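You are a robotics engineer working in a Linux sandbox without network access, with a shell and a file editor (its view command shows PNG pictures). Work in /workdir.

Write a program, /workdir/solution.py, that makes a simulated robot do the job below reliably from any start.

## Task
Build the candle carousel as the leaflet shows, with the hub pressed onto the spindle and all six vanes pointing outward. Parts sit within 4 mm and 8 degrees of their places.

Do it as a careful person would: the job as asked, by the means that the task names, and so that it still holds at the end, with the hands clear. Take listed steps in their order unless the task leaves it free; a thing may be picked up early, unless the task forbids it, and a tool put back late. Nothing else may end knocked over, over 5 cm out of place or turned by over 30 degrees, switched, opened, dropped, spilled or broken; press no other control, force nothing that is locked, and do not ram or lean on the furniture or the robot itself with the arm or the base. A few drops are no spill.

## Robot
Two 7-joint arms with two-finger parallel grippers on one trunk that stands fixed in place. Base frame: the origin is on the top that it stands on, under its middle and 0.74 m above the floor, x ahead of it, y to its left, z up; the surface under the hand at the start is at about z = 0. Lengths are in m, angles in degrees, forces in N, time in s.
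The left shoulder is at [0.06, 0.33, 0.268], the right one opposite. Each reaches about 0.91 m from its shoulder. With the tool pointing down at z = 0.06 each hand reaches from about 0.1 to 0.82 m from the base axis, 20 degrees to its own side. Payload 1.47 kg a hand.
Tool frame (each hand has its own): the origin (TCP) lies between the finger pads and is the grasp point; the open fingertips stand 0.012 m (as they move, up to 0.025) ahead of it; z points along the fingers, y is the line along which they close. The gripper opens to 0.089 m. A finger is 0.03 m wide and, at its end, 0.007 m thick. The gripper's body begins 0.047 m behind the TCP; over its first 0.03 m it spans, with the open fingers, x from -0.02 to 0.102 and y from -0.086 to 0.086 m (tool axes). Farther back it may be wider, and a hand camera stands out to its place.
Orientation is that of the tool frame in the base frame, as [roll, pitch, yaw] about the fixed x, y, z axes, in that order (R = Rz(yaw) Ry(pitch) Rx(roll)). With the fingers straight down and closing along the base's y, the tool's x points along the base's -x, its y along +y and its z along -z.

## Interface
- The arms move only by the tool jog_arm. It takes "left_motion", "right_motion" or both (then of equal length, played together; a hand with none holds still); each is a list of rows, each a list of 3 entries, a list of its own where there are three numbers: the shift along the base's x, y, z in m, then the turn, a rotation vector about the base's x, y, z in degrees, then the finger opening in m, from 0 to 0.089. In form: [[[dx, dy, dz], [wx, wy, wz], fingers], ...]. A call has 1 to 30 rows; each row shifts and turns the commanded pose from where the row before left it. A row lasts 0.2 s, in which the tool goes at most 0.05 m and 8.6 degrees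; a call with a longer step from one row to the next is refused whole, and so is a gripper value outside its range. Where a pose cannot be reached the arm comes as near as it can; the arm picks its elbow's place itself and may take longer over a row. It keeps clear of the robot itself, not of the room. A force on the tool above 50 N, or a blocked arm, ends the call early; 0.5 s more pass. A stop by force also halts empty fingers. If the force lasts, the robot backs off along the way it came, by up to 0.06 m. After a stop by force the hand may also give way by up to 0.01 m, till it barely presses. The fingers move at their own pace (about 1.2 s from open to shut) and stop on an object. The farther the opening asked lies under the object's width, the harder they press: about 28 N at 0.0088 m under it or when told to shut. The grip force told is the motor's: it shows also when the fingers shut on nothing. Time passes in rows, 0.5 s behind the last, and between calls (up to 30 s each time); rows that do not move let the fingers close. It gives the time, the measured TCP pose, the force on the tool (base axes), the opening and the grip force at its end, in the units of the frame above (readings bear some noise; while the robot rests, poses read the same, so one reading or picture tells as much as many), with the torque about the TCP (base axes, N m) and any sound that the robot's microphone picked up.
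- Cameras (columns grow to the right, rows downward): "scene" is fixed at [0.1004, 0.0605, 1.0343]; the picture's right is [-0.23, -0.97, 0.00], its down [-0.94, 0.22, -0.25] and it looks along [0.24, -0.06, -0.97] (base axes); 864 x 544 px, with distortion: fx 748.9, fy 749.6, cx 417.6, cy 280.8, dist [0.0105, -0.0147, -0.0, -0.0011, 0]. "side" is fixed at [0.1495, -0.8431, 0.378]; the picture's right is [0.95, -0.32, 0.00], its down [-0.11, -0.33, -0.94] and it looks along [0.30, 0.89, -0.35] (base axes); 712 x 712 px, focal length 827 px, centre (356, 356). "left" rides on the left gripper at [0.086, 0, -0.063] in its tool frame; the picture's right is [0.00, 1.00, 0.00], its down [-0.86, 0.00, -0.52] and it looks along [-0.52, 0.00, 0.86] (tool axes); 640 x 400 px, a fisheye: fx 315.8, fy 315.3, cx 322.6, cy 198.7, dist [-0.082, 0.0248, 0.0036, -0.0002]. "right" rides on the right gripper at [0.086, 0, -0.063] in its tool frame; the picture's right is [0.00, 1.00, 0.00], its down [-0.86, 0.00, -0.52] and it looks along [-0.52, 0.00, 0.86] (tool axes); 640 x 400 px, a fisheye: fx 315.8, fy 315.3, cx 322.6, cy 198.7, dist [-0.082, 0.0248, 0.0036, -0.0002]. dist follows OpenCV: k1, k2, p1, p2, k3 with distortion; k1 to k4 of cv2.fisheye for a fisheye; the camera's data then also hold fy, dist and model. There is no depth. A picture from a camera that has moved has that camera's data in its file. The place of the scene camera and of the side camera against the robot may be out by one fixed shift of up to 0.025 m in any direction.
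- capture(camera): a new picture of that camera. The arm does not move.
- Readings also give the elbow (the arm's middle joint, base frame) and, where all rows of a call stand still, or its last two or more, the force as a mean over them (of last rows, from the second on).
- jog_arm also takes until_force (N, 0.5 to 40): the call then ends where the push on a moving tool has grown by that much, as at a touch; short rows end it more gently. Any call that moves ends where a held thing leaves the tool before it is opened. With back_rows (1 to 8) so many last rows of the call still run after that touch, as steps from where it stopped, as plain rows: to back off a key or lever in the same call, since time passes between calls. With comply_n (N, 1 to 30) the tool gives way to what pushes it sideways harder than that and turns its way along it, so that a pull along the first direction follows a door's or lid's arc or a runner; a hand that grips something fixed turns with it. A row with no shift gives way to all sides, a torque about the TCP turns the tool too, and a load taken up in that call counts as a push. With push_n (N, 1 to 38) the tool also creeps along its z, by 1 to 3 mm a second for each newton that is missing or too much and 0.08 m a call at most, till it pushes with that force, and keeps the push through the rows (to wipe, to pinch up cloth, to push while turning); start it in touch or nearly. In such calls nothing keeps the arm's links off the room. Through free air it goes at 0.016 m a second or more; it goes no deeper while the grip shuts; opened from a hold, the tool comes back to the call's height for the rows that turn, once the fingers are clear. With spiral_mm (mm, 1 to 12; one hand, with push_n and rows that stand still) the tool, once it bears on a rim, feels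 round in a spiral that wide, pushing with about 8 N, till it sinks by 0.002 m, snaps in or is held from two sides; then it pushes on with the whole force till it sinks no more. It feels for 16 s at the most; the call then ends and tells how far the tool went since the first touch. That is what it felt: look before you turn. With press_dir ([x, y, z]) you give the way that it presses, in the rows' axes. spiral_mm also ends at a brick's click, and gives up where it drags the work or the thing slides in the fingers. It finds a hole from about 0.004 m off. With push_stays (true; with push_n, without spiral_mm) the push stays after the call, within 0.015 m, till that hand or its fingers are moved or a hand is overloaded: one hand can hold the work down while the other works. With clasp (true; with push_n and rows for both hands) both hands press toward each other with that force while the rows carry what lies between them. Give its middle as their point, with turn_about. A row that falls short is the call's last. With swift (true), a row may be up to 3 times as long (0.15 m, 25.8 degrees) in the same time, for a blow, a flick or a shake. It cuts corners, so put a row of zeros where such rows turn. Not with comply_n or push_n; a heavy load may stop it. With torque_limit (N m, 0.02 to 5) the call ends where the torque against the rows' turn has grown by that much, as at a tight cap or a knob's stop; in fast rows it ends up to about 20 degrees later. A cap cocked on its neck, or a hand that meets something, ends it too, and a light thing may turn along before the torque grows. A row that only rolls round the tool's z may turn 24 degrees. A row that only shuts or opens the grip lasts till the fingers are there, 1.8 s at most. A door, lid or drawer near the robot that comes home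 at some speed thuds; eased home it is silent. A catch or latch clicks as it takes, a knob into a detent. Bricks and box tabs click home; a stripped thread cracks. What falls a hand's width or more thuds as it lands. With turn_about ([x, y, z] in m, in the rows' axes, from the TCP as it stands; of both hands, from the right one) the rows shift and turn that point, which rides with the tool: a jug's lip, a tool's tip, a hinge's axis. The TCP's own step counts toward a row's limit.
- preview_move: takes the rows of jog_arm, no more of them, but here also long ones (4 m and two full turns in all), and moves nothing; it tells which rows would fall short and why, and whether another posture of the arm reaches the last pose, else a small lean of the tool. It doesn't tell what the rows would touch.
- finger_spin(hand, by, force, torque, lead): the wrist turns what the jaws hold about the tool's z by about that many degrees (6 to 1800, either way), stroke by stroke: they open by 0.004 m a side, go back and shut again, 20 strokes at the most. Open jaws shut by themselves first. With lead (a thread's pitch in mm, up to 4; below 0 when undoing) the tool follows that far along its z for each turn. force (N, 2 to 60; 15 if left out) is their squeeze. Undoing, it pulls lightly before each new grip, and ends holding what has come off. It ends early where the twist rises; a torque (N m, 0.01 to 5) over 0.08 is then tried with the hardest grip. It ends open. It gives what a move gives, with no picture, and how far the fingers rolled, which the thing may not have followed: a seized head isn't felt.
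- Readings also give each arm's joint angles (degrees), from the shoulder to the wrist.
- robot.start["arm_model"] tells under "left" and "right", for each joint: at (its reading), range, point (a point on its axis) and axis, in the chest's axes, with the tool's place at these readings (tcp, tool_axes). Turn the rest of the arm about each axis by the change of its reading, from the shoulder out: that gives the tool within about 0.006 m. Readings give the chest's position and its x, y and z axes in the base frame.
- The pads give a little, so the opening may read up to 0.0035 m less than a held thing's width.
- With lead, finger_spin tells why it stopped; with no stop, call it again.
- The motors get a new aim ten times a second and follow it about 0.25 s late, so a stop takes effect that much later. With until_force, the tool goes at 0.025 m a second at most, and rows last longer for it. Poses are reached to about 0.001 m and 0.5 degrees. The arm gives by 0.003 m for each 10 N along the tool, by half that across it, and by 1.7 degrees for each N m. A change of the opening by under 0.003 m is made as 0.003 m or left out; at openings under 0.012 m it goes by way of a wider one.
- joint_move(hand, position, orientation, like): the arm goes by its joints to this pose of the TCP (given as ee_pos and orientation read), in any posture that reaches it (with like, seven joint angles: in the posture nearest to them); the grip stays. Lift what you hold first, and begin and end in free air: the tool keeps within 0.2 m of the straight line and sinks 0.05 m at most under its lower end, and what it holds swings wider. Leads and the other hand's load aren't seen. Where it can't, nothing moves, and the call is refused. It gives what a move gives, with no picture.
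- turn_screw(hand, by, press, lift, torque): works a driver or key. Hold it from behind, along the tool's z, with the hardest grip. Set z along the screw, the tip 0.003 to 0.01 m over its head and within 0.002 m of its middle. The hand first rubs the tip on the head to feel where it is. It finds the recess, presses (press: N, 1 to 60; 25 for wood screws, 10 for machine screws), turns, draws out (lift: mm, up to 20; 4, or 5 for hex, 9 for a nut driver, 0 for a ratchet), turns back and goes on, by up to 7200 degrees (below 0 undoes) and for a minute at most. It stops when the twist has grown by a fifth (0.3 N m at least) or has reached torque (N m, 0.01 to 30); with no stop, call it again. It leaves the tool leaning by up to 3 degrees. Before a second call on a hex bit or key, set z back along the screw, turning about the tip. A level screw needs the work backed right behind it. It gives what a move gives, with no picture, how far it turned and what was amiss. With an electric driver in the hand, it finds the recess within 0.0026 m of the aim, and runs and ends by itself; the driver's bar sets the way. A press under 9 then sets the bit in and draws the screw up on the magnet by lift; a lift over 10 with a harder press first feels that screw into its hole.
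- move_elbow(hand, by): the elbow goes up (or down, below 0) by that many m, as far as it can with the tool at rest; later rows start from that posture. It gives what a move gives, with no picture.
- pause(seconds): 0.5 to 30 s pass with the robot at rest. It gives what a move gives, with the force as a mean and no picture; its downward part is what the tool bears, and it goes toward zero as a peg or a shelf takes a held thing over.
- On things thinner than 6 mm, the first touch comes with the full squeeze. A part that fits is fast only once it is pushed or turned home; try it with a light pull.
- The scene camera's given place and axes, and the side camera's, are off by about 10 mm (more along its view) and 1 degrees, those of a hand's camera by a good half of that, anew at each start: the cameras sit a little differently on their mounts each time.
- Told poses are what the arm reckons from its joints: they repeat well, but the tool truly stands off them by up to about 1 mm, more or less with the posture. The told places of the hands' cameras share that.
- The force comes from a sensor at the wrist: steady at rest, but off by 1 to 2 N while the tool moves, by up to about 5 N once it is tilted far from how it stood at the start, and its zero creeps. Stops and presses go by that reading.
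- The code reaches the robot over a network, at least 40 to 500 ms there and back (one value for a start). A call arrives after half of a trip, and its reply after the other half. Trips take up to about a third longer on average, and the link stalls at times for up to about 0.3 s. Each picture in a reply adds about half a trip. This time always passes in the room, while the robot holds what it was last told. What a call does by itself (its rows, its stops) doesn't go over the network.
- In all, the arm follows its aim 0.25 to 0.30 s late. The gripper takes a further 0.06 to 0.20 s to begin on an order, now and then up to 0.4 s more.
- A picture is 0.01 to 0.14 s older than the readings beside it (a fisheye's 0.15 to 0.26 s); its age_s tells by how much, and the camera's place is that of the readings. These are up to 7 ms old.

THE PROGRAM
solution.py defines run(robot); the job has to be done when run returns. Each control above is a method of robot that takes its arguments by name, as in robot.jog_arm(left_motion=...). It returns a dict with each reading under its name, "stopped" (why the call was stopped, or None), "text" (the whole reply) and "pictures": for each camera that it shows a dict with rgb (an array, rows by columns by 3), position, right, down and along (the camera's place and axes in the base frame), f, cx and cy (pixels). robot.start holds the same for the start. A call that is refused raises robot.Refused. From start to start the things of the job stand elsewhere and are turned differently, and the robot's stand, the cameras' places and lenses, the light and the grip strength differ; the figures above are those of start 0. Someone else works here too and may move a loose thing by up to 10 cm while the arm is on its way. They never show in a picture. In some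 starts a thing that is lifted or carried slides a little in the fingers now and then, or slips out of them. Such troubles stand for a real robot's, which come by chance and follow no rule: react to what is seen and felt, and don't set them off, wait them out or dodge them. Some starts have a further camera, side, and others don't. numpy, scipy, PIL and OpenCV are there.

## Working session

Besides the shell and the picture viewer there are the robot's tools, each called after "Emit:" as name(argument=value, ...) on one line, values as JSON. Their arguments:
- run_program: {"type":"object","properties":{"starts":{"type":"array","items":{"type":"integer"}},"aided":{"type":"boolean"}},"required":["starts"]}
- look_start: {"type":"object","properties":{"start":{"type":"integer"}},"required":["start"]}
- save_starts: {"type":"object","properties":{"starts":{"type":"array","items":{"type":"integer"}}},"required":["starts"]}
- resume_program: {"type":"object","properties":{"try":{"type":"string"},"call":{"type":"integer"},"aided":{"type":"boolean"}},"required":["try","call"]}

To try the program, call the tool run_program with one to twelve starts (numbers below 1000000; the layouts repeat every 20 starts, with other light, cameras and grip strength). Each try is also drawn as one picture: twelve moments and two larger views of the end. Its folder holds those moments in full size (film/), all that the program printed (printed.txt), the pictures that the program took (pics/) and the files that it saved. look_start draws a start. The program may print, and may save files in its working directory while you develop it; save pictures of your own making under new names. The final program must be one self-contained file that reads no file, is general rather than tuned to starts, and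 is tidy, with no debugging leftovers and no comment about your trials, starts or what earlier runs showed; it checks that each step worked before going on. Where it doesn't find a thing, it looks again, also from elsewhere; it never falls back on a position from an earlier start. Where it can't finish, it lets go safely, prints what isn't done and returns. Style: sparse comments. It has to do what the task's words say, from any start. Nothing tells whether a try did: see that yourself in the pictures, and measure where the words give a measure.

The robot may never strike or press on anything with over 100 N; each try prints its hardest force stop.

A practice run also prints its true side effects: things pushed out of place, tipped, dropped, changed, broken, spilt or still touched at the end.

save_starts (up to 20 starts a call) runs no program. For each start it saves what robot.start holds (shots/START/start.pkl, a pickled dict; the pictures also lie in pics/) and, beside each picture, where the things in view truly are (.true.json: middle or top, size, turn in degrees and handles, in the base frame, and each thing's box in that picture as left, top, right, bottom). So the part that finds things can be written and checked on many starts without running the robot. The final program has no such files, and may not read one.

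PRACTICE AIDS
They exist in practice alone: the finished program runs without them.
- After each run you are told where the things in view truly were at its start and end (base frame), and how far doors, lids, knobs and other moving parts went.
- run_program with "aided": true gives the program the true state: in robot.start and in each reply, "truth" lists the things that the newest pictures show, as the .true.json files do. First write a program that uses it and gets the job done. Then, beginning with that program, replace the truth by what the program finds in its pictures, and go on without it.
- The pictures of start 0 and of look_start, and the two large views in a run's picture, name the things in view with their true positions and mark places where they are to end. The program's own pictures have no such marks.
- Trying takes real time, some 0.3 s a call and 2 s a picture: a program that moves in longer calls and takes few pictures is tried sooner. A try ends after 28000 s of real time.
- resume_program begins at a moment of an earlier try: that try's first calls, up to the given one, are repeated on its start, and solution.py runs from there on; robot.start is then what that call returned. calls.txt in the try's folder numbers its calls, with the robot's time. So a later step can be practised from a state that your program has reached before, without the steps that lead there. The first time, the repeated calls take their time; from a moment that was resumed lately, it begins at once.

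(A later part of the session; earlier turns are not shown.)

```bash
cd /workdir && ls -la . src dev && cat src/a_core.py
```

```text
.:
total 48
drwxr-xr-x  9 agent agent 4096 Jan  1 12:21 .
drwxr-xr-x 22 root  root  4096 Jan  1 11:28 ..
drwxr-xr-x  2 agent agent 4096 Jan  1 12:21 dev
drwxr-xr-x  2 agent agent 4096 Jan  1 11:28 pics
drwxr-xr-x  6 agent agent 4096 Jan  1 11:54 runs
drwxr-xr-x 22 agent agent 4096 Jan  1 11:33 shots
-rw-r--r--  1 agent agent  826 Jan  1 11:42 show.py
-rw-r--r--  1 agent agent 3932 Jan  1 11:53 solution.py
drwxr-xr-x  2 agent agent 4096 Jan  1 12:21 src
drwxr-xr-x  3 agent agent 4096 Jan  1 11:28 start0
-rw-r--r--  1 agent agent  637 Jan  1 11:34 truth.py
drwxr-xr-x  2 agent agent 4096 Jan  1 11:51 v

dev:
total 100
drwxr-xr-x 2 agent agent 4096 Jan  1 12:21 .
drwxr-xr-x 9 agent agent 4096 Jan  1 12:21 ..
-rw-r--r-- 1 agent agent 9512 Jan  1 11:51 core.py
-rw-r--r-- 1 agent agent 9512 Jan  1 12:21 core_v0.py
-rw-r--r-- 1 agent agent 2712 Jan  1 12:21 dv.py
-rw-r--r-- 1 agent agent 1776 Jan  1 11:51 geo1.py
-rw-r--r-- 1 agent agent 1248 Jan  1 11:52 geo2.py
-rw-r--r-- 1 agent agent  928 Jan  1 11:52 geo3.py
-rw-r--r-- 1 agent agent  795 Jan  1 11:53 geo4.py
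-rw-r--r-- 1 agent agent  665 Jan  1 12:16 geo5.py
-rw-r--r-- 1 agent agent 2781 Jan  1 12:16 geo6.py
-rw-r--r-- 1 agent agent 3286 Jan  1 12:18 geo7.py
-rw-r--r-- 1 agent agent  328 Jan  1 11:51 left0.npy
-rw-r--r-- 1 agent agent  224 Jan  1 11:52 left0_cam.npy
-rw-r--r-- 1 agent agent  224 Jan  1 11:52 left0_tool.npy
-rw-r--r-- 1 agent agent 2207 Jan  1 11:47 lib0.py
-rw-r--r-- 1 agent agent  328 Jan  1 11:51 right0.npy
-rw-r--r-- 1 agent agent  224 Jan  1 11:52 right0_cam.npy
-rw-r--r-- 1 agent agent  224 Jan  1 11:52 right0_tool.npy
-rw-r--r-- 1 agent agent  533 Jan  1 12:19 t1.py
-rw-r--r-- 1 agent agent 1604 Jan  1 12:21 t2.py

src:
total 40
drwxr-xr-x 2 agent agent  4096 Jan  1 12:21 .
drwxr-xr-x 9 agent agent  4096 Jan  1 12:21 ..
-rw-r--r-- 1 agent agent  5679 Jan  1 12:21 a_core.py
-rw-r--r-- 1 agent agent 10378 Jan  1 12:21 b_parts.py
-rw-r--r-- 1 agent agent  9778 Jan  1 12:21 c_vision.py
"""Builds the candle carousel: pillars, tree spindle, bridge, tapers, hub and vanes, in the leaflet's order."""
import cv2
import numpy as np
from scipy.spatial.transform import Rotation

MM = 0.001
X, Y, Z = np.eye(3)


# ---------------------------------------------------------------- geometry

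def frame(at=(0, 0, 0), axes=None):
    T = np.eye(4)
    T[:3, 3] = at
    if axes is not None:
        T[:3, :3] = axes
    return T


def turn(vector):
    """Rotation matrix of a rotation vector in degrees."""
    return cv2.Rodrigues(np.radians(np.asarray(vector, float)))[0]


def turn_of(axes):
    return Rotation.from_matrix(axes).as_rotvec(degrees=True)


def swing(a, b):
    """Rotation vector of the shortest turn from direction a to direction b."""
    axis = np.cross(a, b)
    return unit(axis) * np.degrees(np.arctan2(np.linalg.norm(axis), np.dot(a, b)))


def inverse(T):
    return frame(-T[:3, :3].T @ T[:3, 3], T[:3, :3].T)


def apply(T, points):
    return np.asarray(points) @ T[:3, :3].T + T[:3, 3]


def nudge(x):
    """Frame of a shift x[:3] in mm and a turn x[3:6] in degrees."""
    return frame(np.asarray(x[:3]) * MM, turn(x[3:6]))


def spin(angle):
    return frame(axes=turn(Z * angle))


def raised(T, height):
    return frame(Z * height) @ T


def unit(v):
    return v / np.maximum(np.linalg.norm(v, axis=-1, keepdims=True), 1e-12)


def wrap(angle, period=360.0):
    return (angle + period / 2) % period - period / 2


def heading(v):
    return float(np.degrees(np.arctan2(v[1], v[0])))


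def level(angle):
    return np.array([np.cos(np.radians(angle)), np.sin(np.radians(angle)), 0.0])


def apart(A, B):
    return float(np.linalg.norm(A[:3, 3] - B[:3, 3]))


def lean(T):
    return float(np.linalg.norm(swing(T[:3, 2], Z)))


# ---------------------------------------------------------------- shapes (given in mm)
# An outline has rows of: point, step along the edge, outward direction, tone.
# A tone weighs how the inside differs from the outside: brighter, yellower, or either way in brightness.

BRIGHT, DARK = (1, 0, 0), (-1, 0, 0)
BRASS, WAX, PALE, WALNUT, RED = (0.8, 0.3, 0), (0.2, 0.6, 0), (0.1, 1.5, 0.25), (0, -1.2, 0.5), (0, -0.4, 0)
EITHER = (0, 0, 1)


def outline(points, steps, outward, tone):
    return np.column_stack(np.broadcast_arrays(points * MM, steps * MM, outward, np.array(tone, float)))


def circle(radius, z, at=(0, 0), count=24):
    a = np.arange(count) * 2 * np.pi / count
    return np.column_stack([np.cos(a), np.sin(a), 0 * a]) * radius + [*at, z]


def ring(radius, z, tone, at=(0, 0), count=24):
    out = circle(1, 0, count=count)
    return outline(circle(radius, z, at, count), np.cross(Z, out) * 2 * np.pi * radius / count, out, tone)


def line(a, b, outward, tone, count=6):
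    a, b = np.array(a, float), np.array(b, float)
    share = (np.arange(count)[:, None] + 0.5) / count
    return outline(a + share * (b - a), (b - a) / count, np.array(outward, float), tone)


def flanks(eye, profile, tone, pitch=5.0):
    """Both silhouette lines of an upright turned shape with a profile of (z, radius) sections."""
    e, rows = eye / MM, []
    for (z0, r0), (z1, r1) in zip(profile, profile[1:]):
        reach = r0 + (r1 - r0) * (e[2] - z0) / (z1 - z0)
        half = np.degrees(np.arccos(np.clip(reach / np.hypot(e[0], e[1]), -1, 1)))
        for out in (level(heading(e) - half), level(heading(e) + half)):
            rows.append(line(out * r0 + Z * z0, out * r1 + Z * z1, out, tone, int(np.ceil((z1 - z0) / pitch))))
    return np.vstack(rows)


def arc(eye, radius, z, side, tone, count=8, width=65):
    """The stretch of a circle that faces the eye (side 1) or faces away from it (side -1)."""
    out = side * np.array([level(heading(eye) + a) for a in np.linspace(-width, width, count)])
    return outline(out * radius + Z * z, np.cross(Z, out) * radius * np.radians(2 * width) / count, out, tone)


# A solid is convex and has rows of a normal and an offset, with normal . p + offset <= 0 inside.

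def block(low, high):
    return np.column_stack([np.vstack([np.eye(3), -np.eye(3)]), np.r_[np.negative(high), low] * MM])


def post(low, high, at=(0, 0)):
    (z0, r0), (z1, r1) = low, high
    normals = circle(1, (r0 - r1) / (z1 - z0), count=14)
    sides = np.column_stack([normals, -(normals @ [*at, z0] + 0.974 * r0) * MM])
    return np.vstack([sides, [0, 0, 1, -z1 * MM], [0, 0, -1, z0 * MM]])


def placed(solids, T):
    back = inverse(T)
    return [solid @ back for solid in solids]


def hidden(eye, points, solids):
    """Which points lie behind one of the solids, seen from the eye."""
    out = np.zeros(len(points), bool)
    for solid in solids:
        start = solid[:, :3] @ eye + solid[:, 3] + 0.3 * MM
        rate = (points - eye) @ solid[:, :3].T
        cross = -start / np.where(np.abs(rate) < 1e-9, 1e-9, rate)
        enter = np.where(rate <= -1e-9, cross, 0).max(axis=1)
        leave = np.where(rate > -1e-9, cross, 1).min(axis=1)
        out |= enter < np.minimum(leave, 1)
    return out


def balls(points, radius):
    """Rows of a centre and a radius: the room that a thing takes up."""
    return np.column_stack([points, np.full(len(points), radius)]) * MM


def probes(inside, outside, bright=0.0, yellow=0.0):
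    """Rows of two points and the weights that scale the step in colour between them to about one."""
    inside, outside = np.broadcast_arrays(np.atleast_2d(inside), np.atleast_2d(outside))
    return np.column_stack([inside * MM, outside * MM, np.tile([bright, yellow], (len(inside), 1))])


def stem_probes(heights, offset, **step):
    return np.vstack([probes([0, 0, z], circle(offset, z, count=4), **step) for z in heights])
```

```bash
cd /workdir && cat src/b_parts.py src/c_vision.py
```

```text
# ---------------------------------------------------------------- the hand and the parts

DOWN = np.diag([-1.0, 1.0, -1.0])
MOUNT = frame([0.0863, 0, -0.0631], turn(Y * -31.13) @ turn(Z * 90))


def fingertip(gap):
    """How far the fingertips stand ahead of the TCP at an opening, both in mm."""
    return np.sqrt(51 ** 2 - (gap / 2 - 10.5) ** 2) - 27.7


def finger_outline(gap):
    tip, rows = fingertip(gap), []
    for s in (-1, 1):
        y = s * (gap / 2 + 0.2)
        rows += [line((-15, y, tip - 22), (-15, y, tip - 3), (0, -s, 0), DARK, 10),
                 line((-12, y, tip + 0.3), (12, y, tip + 0.3), (0, -s, 1), DARK, 10),
                 line((15, y + s * 3, tip - 0.15), (15, y + s * 6, tip - 0.15), Z, DARK, 4),
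                 line((15, y + s * 7.1, tip - 9), (15, y + s * 7.1, tip - 1), Y * s, DARK, 6)]
    return np.vstack(rows)


def finger_solids(gap):
    tip, solids = fingertip(gap), []
    for s in (-1, 1):
        for width, inner, outer, end in ((15.5, -0.6, 8.5, tip + 1.5), (12, 0, 17, tip - 6), (19, 1, 26, -14), (19, 1, 50, -28)):
            low, high = sorted([s * (gap / 2 + inner), s * (gap / 2 + outer)])
            solids.append(block((-width, low, -80), (width, high, end)))
    return solids


def hand_boxes(gap):
    """Low and high corners of the boxes that hold the fingers, gripper, camera and wrist."""
    tip, h = fingertip(gap) + 1, gap / 2
    return np.array([[(-15, -h - 7, -22), (15, h + 7, tip)], [(-10, -h - 15, -22), (10, h + 15, tip - 8)],
                     [(-18, -h - 32, -40), (18, h + 32, -18)], [(-22, -h - 46, -77), (22, h + 46, -40)],
                     [(-48, -58, -130), (48, 58, -77)], [(60, -20, -90), (104, 20, -45)],
                     [(30, -12, -135), (90, 12, -70)], [(-62, -62, -310), (62, 62, -130)]]) * MM


def hold(at, tilt=0.0, yaw=0.0):
    """A tool pose in a part's frame: the camera is on the part's -x side at yaw 0, and tilt lowers it."""
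    return frame(np.array(at) * MM, turn(Z * yaw) @ turn(Y * -tilt) @ DOWN)


def lying(z, pitch=90.0):
    return frame(Z * z * MM, turn(Y * pitch))


class Base:
    name, turns = 'base', range(0, 180, 3)
    rests = [frame()]
    spread = (4, 4, 0.5, 0.1, 0.1, 3)
    top, hole, bearing, cup_rim = 22, 62, 32.5, 40
    cups = [level(a)[:2] * 82 for a in (45, 135, 225, 315)]
    edges = np.vstack([ring(102, 22, WALNUT, count=60), ring(8.1, 32.5, BRASS)]
                      + [ring(5.1, 22, DARK, (x, 0), 16) for x in (-62, 62)]
                      + [ring(r, z, BRASS, c) for c in cups for r, z in ((17.05, 25.6), (10.1, 40.1))])
    solids = [post((0, 102), (22, 102))] + [post((22, 10.1), (40, 10.1), c) for c in cups]
    room = np.vstack([balls(circle(90, 11, count=30), 12), balls(circle(62, 11, count=20), 11)]
                     + [balls([[*c, 28]], 15) for c in cups])
    marks = np.vstack([probes(circle(13, 26, c, 6), circle(23, 22, c, 6), yellow=2) for c in cups]
                      + [probes(circle(5, 32, count=4), circle(16, 22, count=4), yellow=2)]
                      + [probes([x, 0, 22], circle(10, 22, (x, 0), 4), bright=-2) for x in (-62, 62)])

    @staticmethod
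    def outline(eye):
        return Base.edges


class Pillar:
    name, turns = 'pillar', [0]
    rests = [frame(Z * 5 * MM)]
    spread = (4, 4, 0.5, 1, 1, 0)
    width, opening, symmetry = 18, 38, 15
    holds = [hold((0, 0, 157))]
    shaft = [(41, 7.0), (52, 7.6), (68, 8.4), (85, 7.9), (100, 7.4), (116, 6.95), (130, 6.8)]
    solids = [post((0, 4.6), (15, 4.6)), post((15, 9), (35, 9)), post((35, 6.8), (137, 6.8)),
              post((137, 9), (160, 9)), post((160, 3.8), (174, 3.4))]
    room = balls([[0, 0, z] for z in range(6, 172, 11)], 9)
    marks = stem_probes(range(35, 166, 13), 17, yellow=6)

    @staticmethod
    def outline(eye):
        return np.vstack([flanks(eye, [(16, 9), (34, 9)], PALE), flanks(eye, Pillar.shaft, PALE, 8),
                          flanks(eye, [(138, 9), (159, 9)], PALE, 3), flanks(eye, [(161, 3.95), (171, 3.95), (177, 2.3)], PALE, 3),
                          arc(eye, 9, 15, 1, PALE), arc(eye, 9, 160, -1, PALE, 10), arc(eye, 9, 160, 1, EITHER),
                          arc(eye, 2.3, 177.3, -1, PALE, 4)])


class Taper:
    name, turns = 'taper', [0]
    rests = [frame(Z * 4 * MM)]
    spread = (4, 4, 0.5, 1.5, 1.5, 0)
    width, opening, symmetry = 14, 32, 15
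    holds = [hold((0, 0, 60), tilt) for tilt in (10, 20, 30)]
    solids = [post((0, 6.8), (68, 6.8)), post((68, 6.8), (79, 2.5))]
    room = balls([[0, 0, z] for z in range(6, 82, 9)], 7)
    marks = stem_probes(range(30, 75, 8), 14, yellow=1.5)

    @staticmethod
    def outline(eye):
        return np.vstack([flanks(eye, [(2, 7), (67, 7), (74, 5.3), (79, 2.3)], WAX, 3.5),
                          arc(eye, 6.7, 0.7, 1, WAX, 10), arc(eye, 2, 79.5, -1, WAX, 4)])


class Spindle:
    name, turns = 'spindle', [0]
    rests = [frame(Z * 4 * MM)]
    spread = (4, 4, 0.5, 1.5, 1.5, 0)
    width, opening, symmetry = 5, 30, 15
    length = 220
    holds = [hold((0, 0, 196))]
    solids = [post((29, 44), (35, 44)), post((108, 7.7), (132, 7.7)), post((35, 2.5), (219, 2.5))]
    trees = [post((35, 42), (95, 28))]
    room = np.vstack([balls(circle(36, 34, count=14), 9), balls(circle(27, 58, count=8), 14), balls(circle(27, 82, count=8), 10),
                      balls([[0, 0, z] for z in (112, 128)], 9), balls([[0, 0, z] for z in (3, 15, *range(140, 220, 7))], 4)])
    marks = np.vstack([probes(circle(40, 35, count=16), circle(50, 35, count=16), bright=2, yellow=2),
                       stem_probes((112, 120, 128), 15, yellow=-1.5)])

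    @staticmethod
    def outline(eye):
        return np.vstack([arc(eye, 44.7, 30.5, 1, BRIGHT, 20, 80), arc(eye, 44.7, 34, -1, BRIGHT, 20, 80),
                          flanks(eye, [(110, 8), (130, 8)], RED, 2),
                          arc(eye, 7, 108, 1, RED), arc(eye, 7, 132, -1, RED),
                          flanks(eye, [(170, 2.4), (218, 2.4)], EITHER, 4), arc(eye, 2, 219.5, -1, EITHER, 3)])


class Bridge:
    name, turns = 'bridge', range(0, 180, 3)
    rests = [frame()]
    spread = (4, 4, 0.4, 0.2, 0.2, 4)
    width, opening, symmetry = 22, 44, 180
    holds = [hold((-32, 0, 26))]
    edges = np.vstack([ring(4, 12, DARK, (x, 0), 20) for x in (-62, 62)] + [ring(2.5, 12, DARK, count=16)]
                      + [line((-74, 11 * s, 12), (74, 11 * s, 12), Y * s, WALNUT, 20) for s in (-1, 1)]
                      + [line((76 * s, -9, 12), (76 * s, 9, 12), X * s, WALNUT, 4) for s in (-1, 1)])
    solids = [block((-76, -11, 0), (76, 11, 12))]
    room = balls([[x, y, 6] for x in range(-70, 71, 10) for y in (-5, 5)], 7)
    marks = np.vstack([probes([x, 0, 12], [[x - 9, 0, 12], [x + 9, 0, 12], [x, 7, 12], [x, -7, 12]], bright=-2.5) for x in (-62, 0, 62)]
                      + [probes([x, 5 * s, 12], [x, 20 * s, 6], yellow=-7) for x in (-70, -45, -20, 20, 45, 70) for s in (-1, 1)])

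    @staticmethod
    def outline(eye):
        return Bridge.edges


class Hub:
    name, turns = 'hub', range(0, 60, 6)
    rests = [frame()]
    spread = (4, 4, 0.4, 0.2, 0.2, 6)
    width, opening, symmetry = 56, 80, 60
    top, socket = 24, 19
    holds = [hold((0, 0, 24), 0, yaw) for yaw in (0, 20, 40)]
    edges = np.vstack([ring(28.05, 24, BRIGHT, count=48)]
                      + [line(c + 3.7 * u - 2.6 * v, c + 3.7 * u + 2.6 * v, u, DARK, 3)
                         for a in range(0, 360, 60) for c in [level(a) * 19 + Z * 23.3]
                         for b in range(a, a + 360, 90) for u, v in [(level(b), level(b + 90))]])
    solids = [post((0, 28), (23.2, 28)), post((24, 8.5), (33, 8.5)), post((33, 8.5), (41, 4))]
    room = np.vstack([balls(circle(17, 12, count=10), 13), balls([[0, 0, 32]], 9)])
    marks = np.vstack([probes(circle(19, 23, count=6), circle(19, 24, count=12)[1::2], bright=-1.5),
                       probes(circle(19, 23, count=6), circle(26, 24, count=6), bright=-1.5),
                       probes(circle(24, 24, count=12)[1::2], circle(44, 12, count=12)[1::2], bright=2.5),
                       probes([0, 0, 30], circle(19, 24, count=12)[1::4], yellow=3)])

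    @staticmethod
    def outline(eye):
        return Hub.edges


class Vane:
    """Its frame lies on the peg's axis under the stem, with x toward the blade's tip."""
    name, turns = 'vane', range(0, 360, 5)
    rests = [frame(Z * 28.5 * MM, turn(Y * 2.5))]
    spread = (4, 4, 1, 1.5, 1.5, 4)
    width, opening, symmetry = 10, 28, 360
    peg = 20
    holds = [hold((22, 0, 24.5))]
    blade = frame(Z * 5 * MM, turn(X * 25))
    solids = [block((-5, -5, 0), (42, 5, 10))] + placed([block((37, -9, -1), (95, 9, 1))], blade)
    room = np.vstack([balls([[x, 0, 5] for x in range(0, 42, 8)], 6), balls([[0, 0, -6], [0, 0, -15]], 5),
                      balls(apply(blade, np.array([[48, 0, 0], [62, 7, 0], [62, -7, 0], [76, 11, 0], [76, -11, 0],
                                                   [88, 14, 0], [88, 0, 0], [88, -14, 0]]) * MM) / MM, 8)])
    marks = np.vstack([probes([x, 0, 10], [[x, -15, 8], [x, 15, 8]], bright=2) for x in (0, 10, 20, 30)]
                      + [probes([0, 0, 10], [-15, 0, 8], bright=2)]
                      + [probes([x, s * (w - 5), 5 + s * 0.45 * (w - 5)], [x, s * (w + 7), 5 + s * 0.45 * w], bright=1.6)
                         for x, w in ((50, 11.5), (65, 14.5), (78, 17), (88, 19)) for s in (-1, 1)]
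                      + [probes([91, y, 5 + 0.45 * y], [102, y, 5 + 0.45 * y], bright=1.6) for y in (-10, 0, 10)])

    @staticmethod
    def outline(eye):
        e, across, up = eye / MM, Vane.blade[:3, 1], Vane.blade[:3, 2]
        rows = []
        for s in (-1, 1):
            z = 0 if s * e[1] > 5 else 10
            rows.append(line((-3, 5.1 * s, z), (34, 5.1 * s, z), Y * s + Z * (z - 5) / 5, BRIGHT, 10))
            face = Z * 5 + up * (-0.9 if s * (e - X * 65) @ across > 16 else 0.9)
            rows.append(line(face + X * 39 + across * s * 10.1, face + X * 89 + across * s * 21.6, across * s, BRIGHT, 14))
        face = Z * 5 + up * (-0.9 if e[0] > 96 else 0.9)
        rows.append(line(face + X * 96.1 - across * 17, face + X * 96.1 + across * 17, X, BRIGHT, 10))
        z = 0 if e[0] < -5 else 10
        rows.append(line((-5, -4, z), (-5, 4, z), -X, BRIGHT, 5))
        rows.append(line((42.2, -4, 10), (42.2, 4, 10), X, EITHER, 5))
        return np.vstack(rows)


# ---------------------------------------------------------------- pictures

class Shot:
    """A hand camera's picture with its lens, the pose that the robot told and the fingers' opening."""

    def __init__(self, picture, gap):
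        raw = picture['rgb'].astype(np.float32)
        self.rgb = cv2.GaussianBlur(raw, (0, 0), 0.6)
        logs = np.log(cv2.GaussianBlur(raw, (0, 0), 1.0) + 6)
        self.tones = np.dstack([logs[..., :2].mean(axis=2), logs @ np.float32([-1, 2, -1])])
        self.focal = np.array([picture['f'], picture.get('fy', picture['f'])])
        self.centre = np.array([picture['cx'], picture['cy']])
        self.dist = np.asarray(picture['dist'], float)
        axes = np.column_stack([picture['right'], picture['down'], picture['along']])
        self.told = frame(picture['position'], Rotation.from_matrix(axes).as_matrix())
        self.tool = self.told @ inverse(MOUNT)
        self.gap = gap
        self.fingers = placed(finger_solids(gap), self.tool)
        self.correct(frame())

    def correct(self, fix):
        self.pose = self.told @ fix
        self.view = inverse(self.pose)

    def project(self, points):
        """Pixels of points given in the camera's frame."""
        across = np.maximum(np.hypot(points[..., 0], points[..., 1]), 1e-9)
        a = np.arctan2(across, points[..., 2])
        b, k = a * a, self.dist
        scale = a * (1 + b * (k[0] + b * (k[1] + b * (k[2] + b * k[3])))) / across
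        return points[..., :2] * scale[..., None] * self.focal + self.centre

    def covers(self, pixels, margin=4):
        height, width = self.rgb.shape[:2]
        u, v = pixels[..., 0], pixels[..., 1]
        return ((u > margin) & (u < width - 1 - margin) & (v > margin) & (v < height - 1 - margin)
                & (np.linalg.norm(pixels - self.centre, axis=-1) < 0.485 * width - margin))

    @staticmethod
    def sample(image, pixels):
        pixels = pixels.astype(np.float32)
        return cv2.remap(image, pixels[..., 0], pixels[..., 1], cv2.INTER_LINEAR, borderMode=cv2.BORDER_REPLICATE)

    def layer(self, grid, z, image):
        """The picture laid onto a grid at one height; not a number where it shows nothing of it."""
        points = grid + Z * z
        pixels = self.project(apply(self.view, points))
        sparse = points[::3, ::3]
        behind = hidden(self.pose[:3, 3], sparse.reshape(-1, 3), self.fingers).reshape(sparse.shape[:2])
        behind = behind.repeat(3, 0).repeat(3, 1)[:grid.shape[0], :grid.shape[1]]
        out = self.sample(image, pixels)
        out[behind | ~self.covers(pixels)] = np.nan
        return out

    def trace(self, rows, T):
        """Pixels, steps along the edge and outward normals of an outline whose frame is T in the camera's."""
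        at = self.project(apply(T, rows[:, :3]))
        along = self.project(apply(T, rows[:, :3] + 0.1 * rows[:, 3:6])) - at
        out = self.project(apply(T, rows[:, :3] + 1e-4 * rows[:, 6:9])) - at
        normal = unit(along)[:, ::-1] * [1, -1]
        span = np.clip(4 * np.linalg.norm(along, axis=1, keepdims=True), 1.0, 3.5)
        return at, unit(along) * span, normal * np.where(np.sum(normal * out, axis=1) < 0, -1, 1)[:, None]

    def slopes(self, at, along, normal, tone, reach):
        """Offsets along each normal, and how steeply the colour falls there as the tone asks."""
        steps = np.arange(-reach - 1.5, reach + 1.6, 0.5)
        path = at[:, None] + steps[:, None] * normal[:, None]
        colour = sum(self.sample(self.rgb, path + k * along[:, None]) for k in (-1, -0.5, 0, 0.5, 1)) / 5
        mean = colour.mean(axis=1, keepdims=True) + 12
        fall = colour[:, :-4] - colour[:, 4:]
        bright, yellow = fall.sum(axis=2) / mean.sum(axis=2), (fall / mean) @ [-1, 2, -1]
        return steps[2:-2], tone[:, :1] * bright + tone[:, 1:2] * yellow + tone[:, 2:] * np.abs(bright)

    def edges(self, at, along, normal, tone, reach):
        """Offset and contrast of the best edge within reach along each normal."""
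        steps, slope = self.slopes(at, along, normal, tone, reach)
        steps, before, middle, after = steps[1:-1], slope[:, :-2], slope[:, 1:-1], slope[:, 2:]
        peaks = np.where((middle >= before) & (middle > after) & (middle > 0), middle, 0)
        best = np.argmax(peaks * np.exp(-0.7 * (steps / reach) ** 2), axis=1)
        i = np.arange(len(at)), best
        bend = np.minimum(before[i] - 2 * middle[i] + after[i], -1e-6)
        return steps[best] + np.clip(0.25 * (before[i] - after[i]) / bend, -0.5, 0.5), peaks[i]


class Fit:
    """Robust least-squares match of outlines to pictures.

    A view is (shot, place, shape, solids): place(x) is the shape's frame in the camera's, shape(eye) is its
    outline and the solids, in its frame, may hide it. x has a prior about zero; a spread of zero fixes it.
    """

    def __init__(self, views, spread, start=None, reaches=(6, 4, 2.5, 2)):
        self.views, spread = views, np.asarray(spread, float)
        self.x = np.zeros(len(spread)) if start is None else np.array(start, float)
        free = np.flatnonzero(spread)
        # The last unknown lets all edges lie a little out or in, as blur and shading make them.
        prior = np.diag(np.r_[spread[free], 0.15] ** -2.0)
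        self.error = spread.copy()
        for reach in reaches:
            self.marks = [self.measure(view, reach) for view in views]
            trust = np.concatenate([mark[3] for mark in self.marks])
            miss = self.misses(self.x)
            slopes = np.column_stack([(self.misses(self.x + 0.01 * e) - miss) / 0.01 for e in np.eye(len(spread))[free]]
                                     + [np.ones(len(miss))])
            step = np.zeros(len(prior))
            for width in np.array([1.0, 0.7, 0.5, 0.45, 0.45, 0.45]) * reach:
                weight = 2.5 * trust / (1 + ((miss + slopes @ step) / width) ** 2) ** 2
                normal = slopes.T @ (slopes * weight[:, None]) + prior
                step = -np.linalg.solve(normal, slopes.T @ (weight * miss) + prior @ np.r_[self.x[free], 0])
            self.x[free] += step[:-1]
            self.error[free] = np.sqrt(np.diag(np.linalg.inv(normal)))[:-1]
        self.good = (np.abs(miss + slopes @ step) < 1.0) & (trust > 0.3)
        self.count = int(self.good.sum())
        self.score = self.count / max(len(self.good), 20)

    def measure(self, view, reach):
        shot, place, shape, solids = view
        T = place(self.x)
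        eye = inverse(T)[:3, 3]
        rows = shape(eye)
        at, along, normal = shot.trace(rows, T)
        seen = np.flatnonzero(shot.covers(at) & ~hidden(eye, rows[:, :3], solids))
        if not len(seen):
            return rows[seen, :3], at[seen], normal[seen], np.zeros(0)
        offset, contrast = shot.edges(at[seen], along[seen], normal[seen], rows[seen, 9:], reach)
        return rows[seen, :3], at[seen] + offset[:, None] * normal[seen], normal[seen], np.clip((contrast - 0.03) / 0.12, 0, 1)

    def misses(self, x):
        return np.concatenate([np.sum((shot.project(apply(place(x), points)) - found) * normal, axis=1)
                               for (shot, place, _, _), (points, found, normal, _) in zip(self.views, self.marks)])


def likeliest(shot, rows, frames, count=3):
    """Indices of the frames (in the camera's) at which an outline best lies on the picture's edges."""
    scores = []
    for T in frames:
        at, _, normal = shot.trace(rows, T)
        ends = shot.sample(shot.tones, np.stack([at - 2.5 * normal, at + 2.5 * normal], axis=1))
        fall = ends[:, 0] - ends[:, 1]
        slope = np.sum(fall * rows[:, 9:11], axis=1) + rows[:, 11] * np.abs(fall[:, 0])
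        scores.append(np.mean(np.clip(slope, -0.1, 0.35) * shot.covers(at)))
    return np.argsort(scores)[::-1][:count]


def search(shots, kind, rest, turns, low, high, count=8, cell=2 * MM):
    """The best-scoring places of a part that rests in a given way between two corners of the table."""
    pad = int(np.ceil(np.abs(apply(rest, kind.marks[:, :6].reshape(-1, 3))[:, :2]).max() * 1.42 / cell)) + 1
    size = np.ceil((np.array(high) - low) / cell).astype(int)
    xs, ys = (low[k] + cell * np.arange(-pad, size[k] + pad) for k in (0, 1))
    grid = np.stack(np.broadcast_arrays(xs[:, None], ys[None], 0.0), axis=-1)
    layers = {}

    def window(k, point, weights):
        key = k, round(point[2] / cell)
        if key not in layers:
            layers[key] = shots[k].layer(grid, key[1] * cell, shots[k].tones)
        if key + weights not in layers:
            layers[key + weights] = layers[key] @ np.float32(weights)
        i, j = pad + np.round(point[:2] / cell).astype(int)
        return layers[key + weights][i:i + size[0], j:j + size[1]]

    best, best_turn = np.full(size, -1, np.float32), np.zeros(size)
    for angle in turns:
        T = spin(angle) @ rest
        total, seen = np.zeros(size, np.float32), np.zeros(size, np.float32)
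        for inside, outside, weights in zip(apply(T, kind.marks[:, :3]), apply(T, kind.marks[:, 3:6]), kind.marks[:, 6:]):
            for k in range(len(shots)):
                step = window(k, inside, tuple(weights)) - window(k, outside, tuple(weights))
                valid = step == step
                np.add(total, np.clip(step, -0.5, 1), out=total, where=valid)
                seen += valid
        score = total / np.maximum(seen, 0.85 * len(kind.marks))
        best_turn[score > best] = angle
        best = np.maximum(best, score)
    found = []
    for _ in range(count):
        i, j = np.unravel_index(np.argmax(best), best.shape)
        found.append((float(best[i, j]), frame(grid[i + pad, j + pad]) @ spin(best_turn[i, j]) @ rest))
        best[max(i - 10, 0):i + 11, max(j - 10, 0):j + 11] = -1
    return found
```

```bash
cd /workdir && cat dev/t2.py dev/lib0.py show.py truth.py; cat solution.py | head -80
```

```text
import sys,time,pickle; sys.path.insert(0,'/workdir')
src=''.join(open(f'/workdir/src/{n}.py').read() for n in ('a_core','b_parts','c_vision'))
exec(src)
from truth import truth
from show import sheet
np.set_printoptions(precision=2,suppress=True,linewidth=200)
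print(MOUNT)
def finger_cal(s):
    rows=finger_outline(s.gap); back=inverse(MOUNT)
    shifts=np.array([[x,y,z,0,0,0] for z in range(-28,29,4) for x in np.arange(-12,12.1,1.5) for y in np.arange(-12,12.1,1.5)],float)
    idx=likeliest(s,rows,[frame(-x[:3]*MM)@back for x in shifts],4)
    fits=[Fit([(s,lambda x:inverse(MOUNT@nudge(x)),lambda e:rows,[])],[10,10,20,.3,.3,.3],shifts[i],(4,3,2,2)) for i in idx]
    return max(fits,key=lambda f:f.count)
names={Base:'carousel base',Pillar:'pillar',Taper:'beeswax taper',Spindle:'tree spindle',Bridge:'top bridge',Hub:'vane hub',Vane:'vane'}
for n in map(int,sys.argv[1:]):
    st=pickle.load(open(f'shots/{n}/start.pkl','rb')); S=[]
    for h in ('left','right'):
        s=Shot(st['pictures'][h],st[h+'_finger_gap']/MM); t=time.time(); f=finger_cal(s); s.correct(nudge(f.x)); S.append(s)
        print(n,h,f.x,round(f.score,2),round(time.time()-t,1))
    T=truth(n)
    for K in names:
        t=time.time(); out=[]
        for sc,P in search(S,K,K.rests[0],K.turns,(0.08,-0.45),(0.52,0.45),7):
            c=apply(P,[[0.045,0,0]] if K is Vane else [[0,0,0]])[0]
            d=min(np.linalg.norm(c[:2]-q['centre'][:2]) for q in T if q['name']==names[K])
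            out.append(f'{sc:.2f}'+(f'({d*1e3:.0f})' if d<0.02 else 'x'))
        print('  ',K.name,' '.join(out),round(time.time()-t,1))
import numpy as np, cv2, pickle, time
from scipy.spatial.transform import Rotation as Rot
np.set_printoptions(precision=4, suppress=True, linewidth=200)
DOWN = np.diag([-1.0, 1.0, -1.0])
def rz(a): return Rot.from_euler('z', a, degrees=True).as_matrix()
def ry(a): return Rot.from_euler('y', a, degrees=True).as_matrix()
def rx(a): return Rot.from_euler('x', a, degrees=True).as_matrix()
class Hand:
    def __init__(s, robot, side):
        s.robot, s.side = robot, side
        s.take(robot.start); s.cp, s.cR = s.p.copy(), s.R.copy(); s.open = min(0.089, s.gap)
    def take(s, r):
        s.r = r
        s.p = np.array(r[s.side+'_ee_pos']); s.R = Rot.from_euler('xyz', r[s.side+'_orientation'], degrees=True).as_matrix()
        s.gap = r[s.side+'_finger_gap']; s.F = np.array(r[s.side+'_wrist_force']); s.q = r[s.side+'_joint angles']
    def go(s, p=None, R=None, open=None, step=0.04, turn=8, tail=0, **kw):
        p = s.cp if p is None else np.array(p, float); R = s.cR if R is None else R
        if open is not None: s.open = open
        d = p - s.cp; w = Rot.from_matrix(R @ s.cR.T).as_rotvec(degrees=True)
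        n = int(max(1, np.ceil(np.linalg.norm(d)/step), np.ceil(np.linalg.norm(w)/turn)))
        rows = [[(d/n).tolist(), (w/n).tolist(), s.open]]*n + [[[0,0,0],[0,0,0],s.open]]*tail
        for i in range(0, len(rows), 30):
            r = s.robot.jog_arm(**{s.side+'_motion': rows[i:i+30]}, **kw)
            s.take(r)
            if r['stopped']: break
        s.cp, s.cR = p.copy(), R.copy()
        if r['stopped']:
            print('STOP', r['stopped']); s.cp, s.cR = s.p.copy(), s.R.copy()
        print(s.side, 't=%.1f'%r['time'], 'cmd', p, 'err mm', (s.p-p)*1e3, 'deg', Rot.from_matrix(s.R@R.T).as_rotvec(degrees=True).round(2), 'F', s.F, 'gap', s.gap, s.q, list(r.get('pictures', {})))
        return r
    def snap(s, name):
        r = s.robot.capture(camera=s.side); r['pose'] = (s.p.copy(), s.R.copy(), s.gap)
        pickle.dump(r, open(name+'.pkl', 'wb'))
        return r
CAM_P = np.array([0.0863, 0, -0.0631]); CAM_A = np.array([-0.517, 0, 0.856])
def aim(at, dist, yaw, tilt):
    R = rz(yaw) @ ry(tilt) @ DOWN
    return np.array(at) - R @ (CAM_P + dist*CAM_A), R
import sys,pickle,numpy as np,cv2
from PIL import Image
def load(f):
    r=pickle.load(open(f,'rb')); return r, list(r['pictures'].values())[0]
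def sheet(ims,out,cols=2,scale=1.0):
    ims=[cv2.resize(i,None,fx=scale,fy=scale,interpolation=cv2.INTER_CUBIC) for i in ims]
    h=max(i.shape[0] for i in ims); w=max(i.shape[1] for i in ims)
    rows=(len(ims)+cols-1)//cols
    W=np.zeros((rows*h,cols*w,3),np.uint8)
    for k,i in enumerate(ims):
        if i.ndim==2: i=np.dstack([i]*3)
        W[(k//cols)*h:(k//cols)*h+i.shape[0],(k%cols)*w:(k%cols)*w+i.shape[1]]=i
    Image.fromarray(W).save(out)
if __name__=='__main__':
    d=sys.argv[1]; sc=float(sys.argv[2]); names=sys.argv[3:]
    ims=[np.ascontiguousarray(load(f'{d}/{n}.pkl')[1]['rgb'][::-1,::-1]) for n in names]
    sheet(ims,'v/s.png',2 if len(ims)>1 else 1,sc)
import json,glob,sys
def truth(s):
    out={}
    for f in glob.glob(f'/workdir/shots/{s}/pics/*.true.json'):
        for t in json.load(open(f))['things']:
            out[(t['name'],tuple(t['centre']))]=t
    return sorted(out.values(),key=lambda t:(t['name'],t['centre']))
if __name__=='__main__':
  import pickle
  for s in range(20):
    st=pickle.load(open(f'/workdir/shots/{s}/start.pkl','rb'))
    print('==',s,st['left_ee_pos'],st['right_ee_pos'],st['chest position'],list(st['pictures']),st['pictures']['scene']['position'])
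    for t in truth(s): print('  ',t['name'],t['centre'],t['size'],t['yaw'],t['tilt'],t['foot_top_z'])
import numpy as np, cv2, pickle, time
from scipy.spatial.transform import Rotation as Rot
np.set_printoptions(precision=4, suppress=True, linewidth=200)
DOWN = np.diag([-1.0, 1.0, -1.0])
def rz(a): return Rot.from_euler('z', a, degrees=True).as_matrix()
def ry(a): return Rot.from_euler('y', a, degrees=True).as_matrix()
def rx(a): return Rot.from_euler('x', a, degrees=True).as_matrix()
class Hand:
    def __init__(s, robot, side):
        s.robot, s.side = robot, side
        s.take(robot.start); s.cp, s.cR = s.p.copy(), s.R.copy(); s.open = min(0.089, s.gap)
    def take(s, r):
        s.r = r
        s.p = np.array(r[s.side+'_ee_pos']); s.R = Rot.from_euler('xyz', r[s.side+'_orientation'], degrees=True).as_matrix()
        s.gap = r[s.side+'_finger_gap']; s.F = np.array(r[s.side+'_wrist_force']); s.q = r[s.side+'_joint angles']
    def go(s, p=None, R=None, open=None, step=0.04, turn=8, tail=0, **kw):
        p = s.cp if p is None else np.array(p, float); R = s.cR if R is None else R
        if open is not None: s.open = open
        d = p - s.cp; w = Rot.from_matrix(R @ s.cR.T).as_rotvec(degrees=True)
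        n = int(max(1, np.ceil(np.linalg.norm(d)/step), np.ceil(np.linalg.norm(w)/turn)))
        rows = [[(d/n).tolist(), (w/n).tolist(), s.open]]*n + [[[0,0,0],[0,0,0],s.open]]*tail
        for i in range(0, len(rows), 30):
            r = s.robot.jog_arm(**{s.side+'_motion': rows[i:i+30]}, **kw)
            s.take(r)
            if r['stopped']: break
        s.cp, s.cR = p.copy(), R.copy()
        if r['stopped']:
            print('STOP', r['stopped']); s.cp, s.cR = s.p.copy(), s.R.copy()
        print(s.side, 't=%.1f'%r['time'], 'cmd', p, 'err mm', (s.p-p)*1e3, 'deg', Rot.from_matrix(s.R@R.T).as_rotvec(degrees=True).round(2), 'F', s.F, 'gap', s.gap, s.q, list(r.get('pictures', {})))
        return r
    def snap(s, name):
        r = s.robot.capture(camera=s.side); r['pose'] = (s.p.copy(), s.R.copy(), s.gap)
        pickle.dump(r, open(name+'.pkl', 'wb'))
        return r
CAM_P = np.array([0.0863, 0, -0.0631]); CAM_A = np.array([-0.517, 0, 0.856])
def aim(at, dist, yaw, tilt):
    R = rz(yaw) @ ry(tilt) @ DOWN
    return np.array(at) - R @ (CAM_P + dist*CAM_A), R
def run(robot):
    L, R = Hand(robot,'left'), Hand(robot,'right')
    D = np.array([0.46,-0.03,0.17])
    p, Q = aim(D, 0.19, 20, -50)
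    R.go(p, Q, tail=2)
    def show(name, at, yaw, pre, grip, lift, poses, back=True):
        at = np.array(at); Q = rz(yaw)@DOWN
        L.go([at[0],at[1],0.3], Q, open=pre); L.go(at+[0,0,0.05]); L.snap(name+'_pre')
        L.go(at, step=0.015); L.go(open=grip); print(L.r['left_grasp_force']); L.snap(name+'_grip')
        L.go(at+[0,0,0.04], step=0.01); L.go([at[0],at[1],lift], tail=2); L.snap(name+'_held')
        for k,(p,Q2) in enumerate(poses):
            L.go([p[0],p[1],max(p[2],L.cp[2])], Q2); L.go(p, Q2, tail=2); R.snap(f'{name}_{k}'); L.snap(f'{name}_own{k}')
        L.go([L.cp[0],L.cp[1],max(lift,L.cp[2])]); L.go([at[0],at[1],lift], Q); L.go(at+[0,0,0.04]); L.go(at+[0,0,0.0005], step=0.005, until_force=8); L.go(open=pre); L.go([at[0],at[1],0.3])
    show('taper',[0.44,0.154,0.065],90,0.04,0,0.2,[(D+[0,0,0.04],rz(110)@DOWN)])
    show('pillar',[0.44,0.335,0.165],90,0.04,0,0.3,[(D+[0,0,0.14],rz(110)@DOWN),(D+[0,0,0.04],rz(20)@DOWN)])
    show('spindle',[0.295,0.35,0.2],90,0.04,0,0.33,[(D+[0,0,0.18],rz(110)@DOWN),(D+[0,0,0.06],rz(110)@DOWN)])
    show('hub',[0.177,0.053,0.025],90,0.08,0,0.2,[(D+[0,0,0.01],rz(20)@DOWN),(D+[0,0,0.02],rz(20)@ry(45)@DOWN)])
    R.go([0.3,-0.4,0.35], DOWN)
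    show('vane',[0.273,-0.18,0.054],90,0.03,0,0.2,[])
    L.go([0.273,-0.18,0.1]); L.go([0.273,-0.18,0.054],step=0.015); L.go(open=0); L.go([0.273,-0.18,0.1],step=0.01); L.go([0.273,-0.1,0.25]); L.go(D+[0,0,0.03], rz(110)@DOWN)
    R.go(p, Q, tail=2); R.snap('vane_0')
    L.go(R=rz(20)@DOWN, tail=2); R.snap('vane_1')
    L.go(R=rz(20)@ry(45)@DOWN, tail=2); R.snap('vane_2')
```

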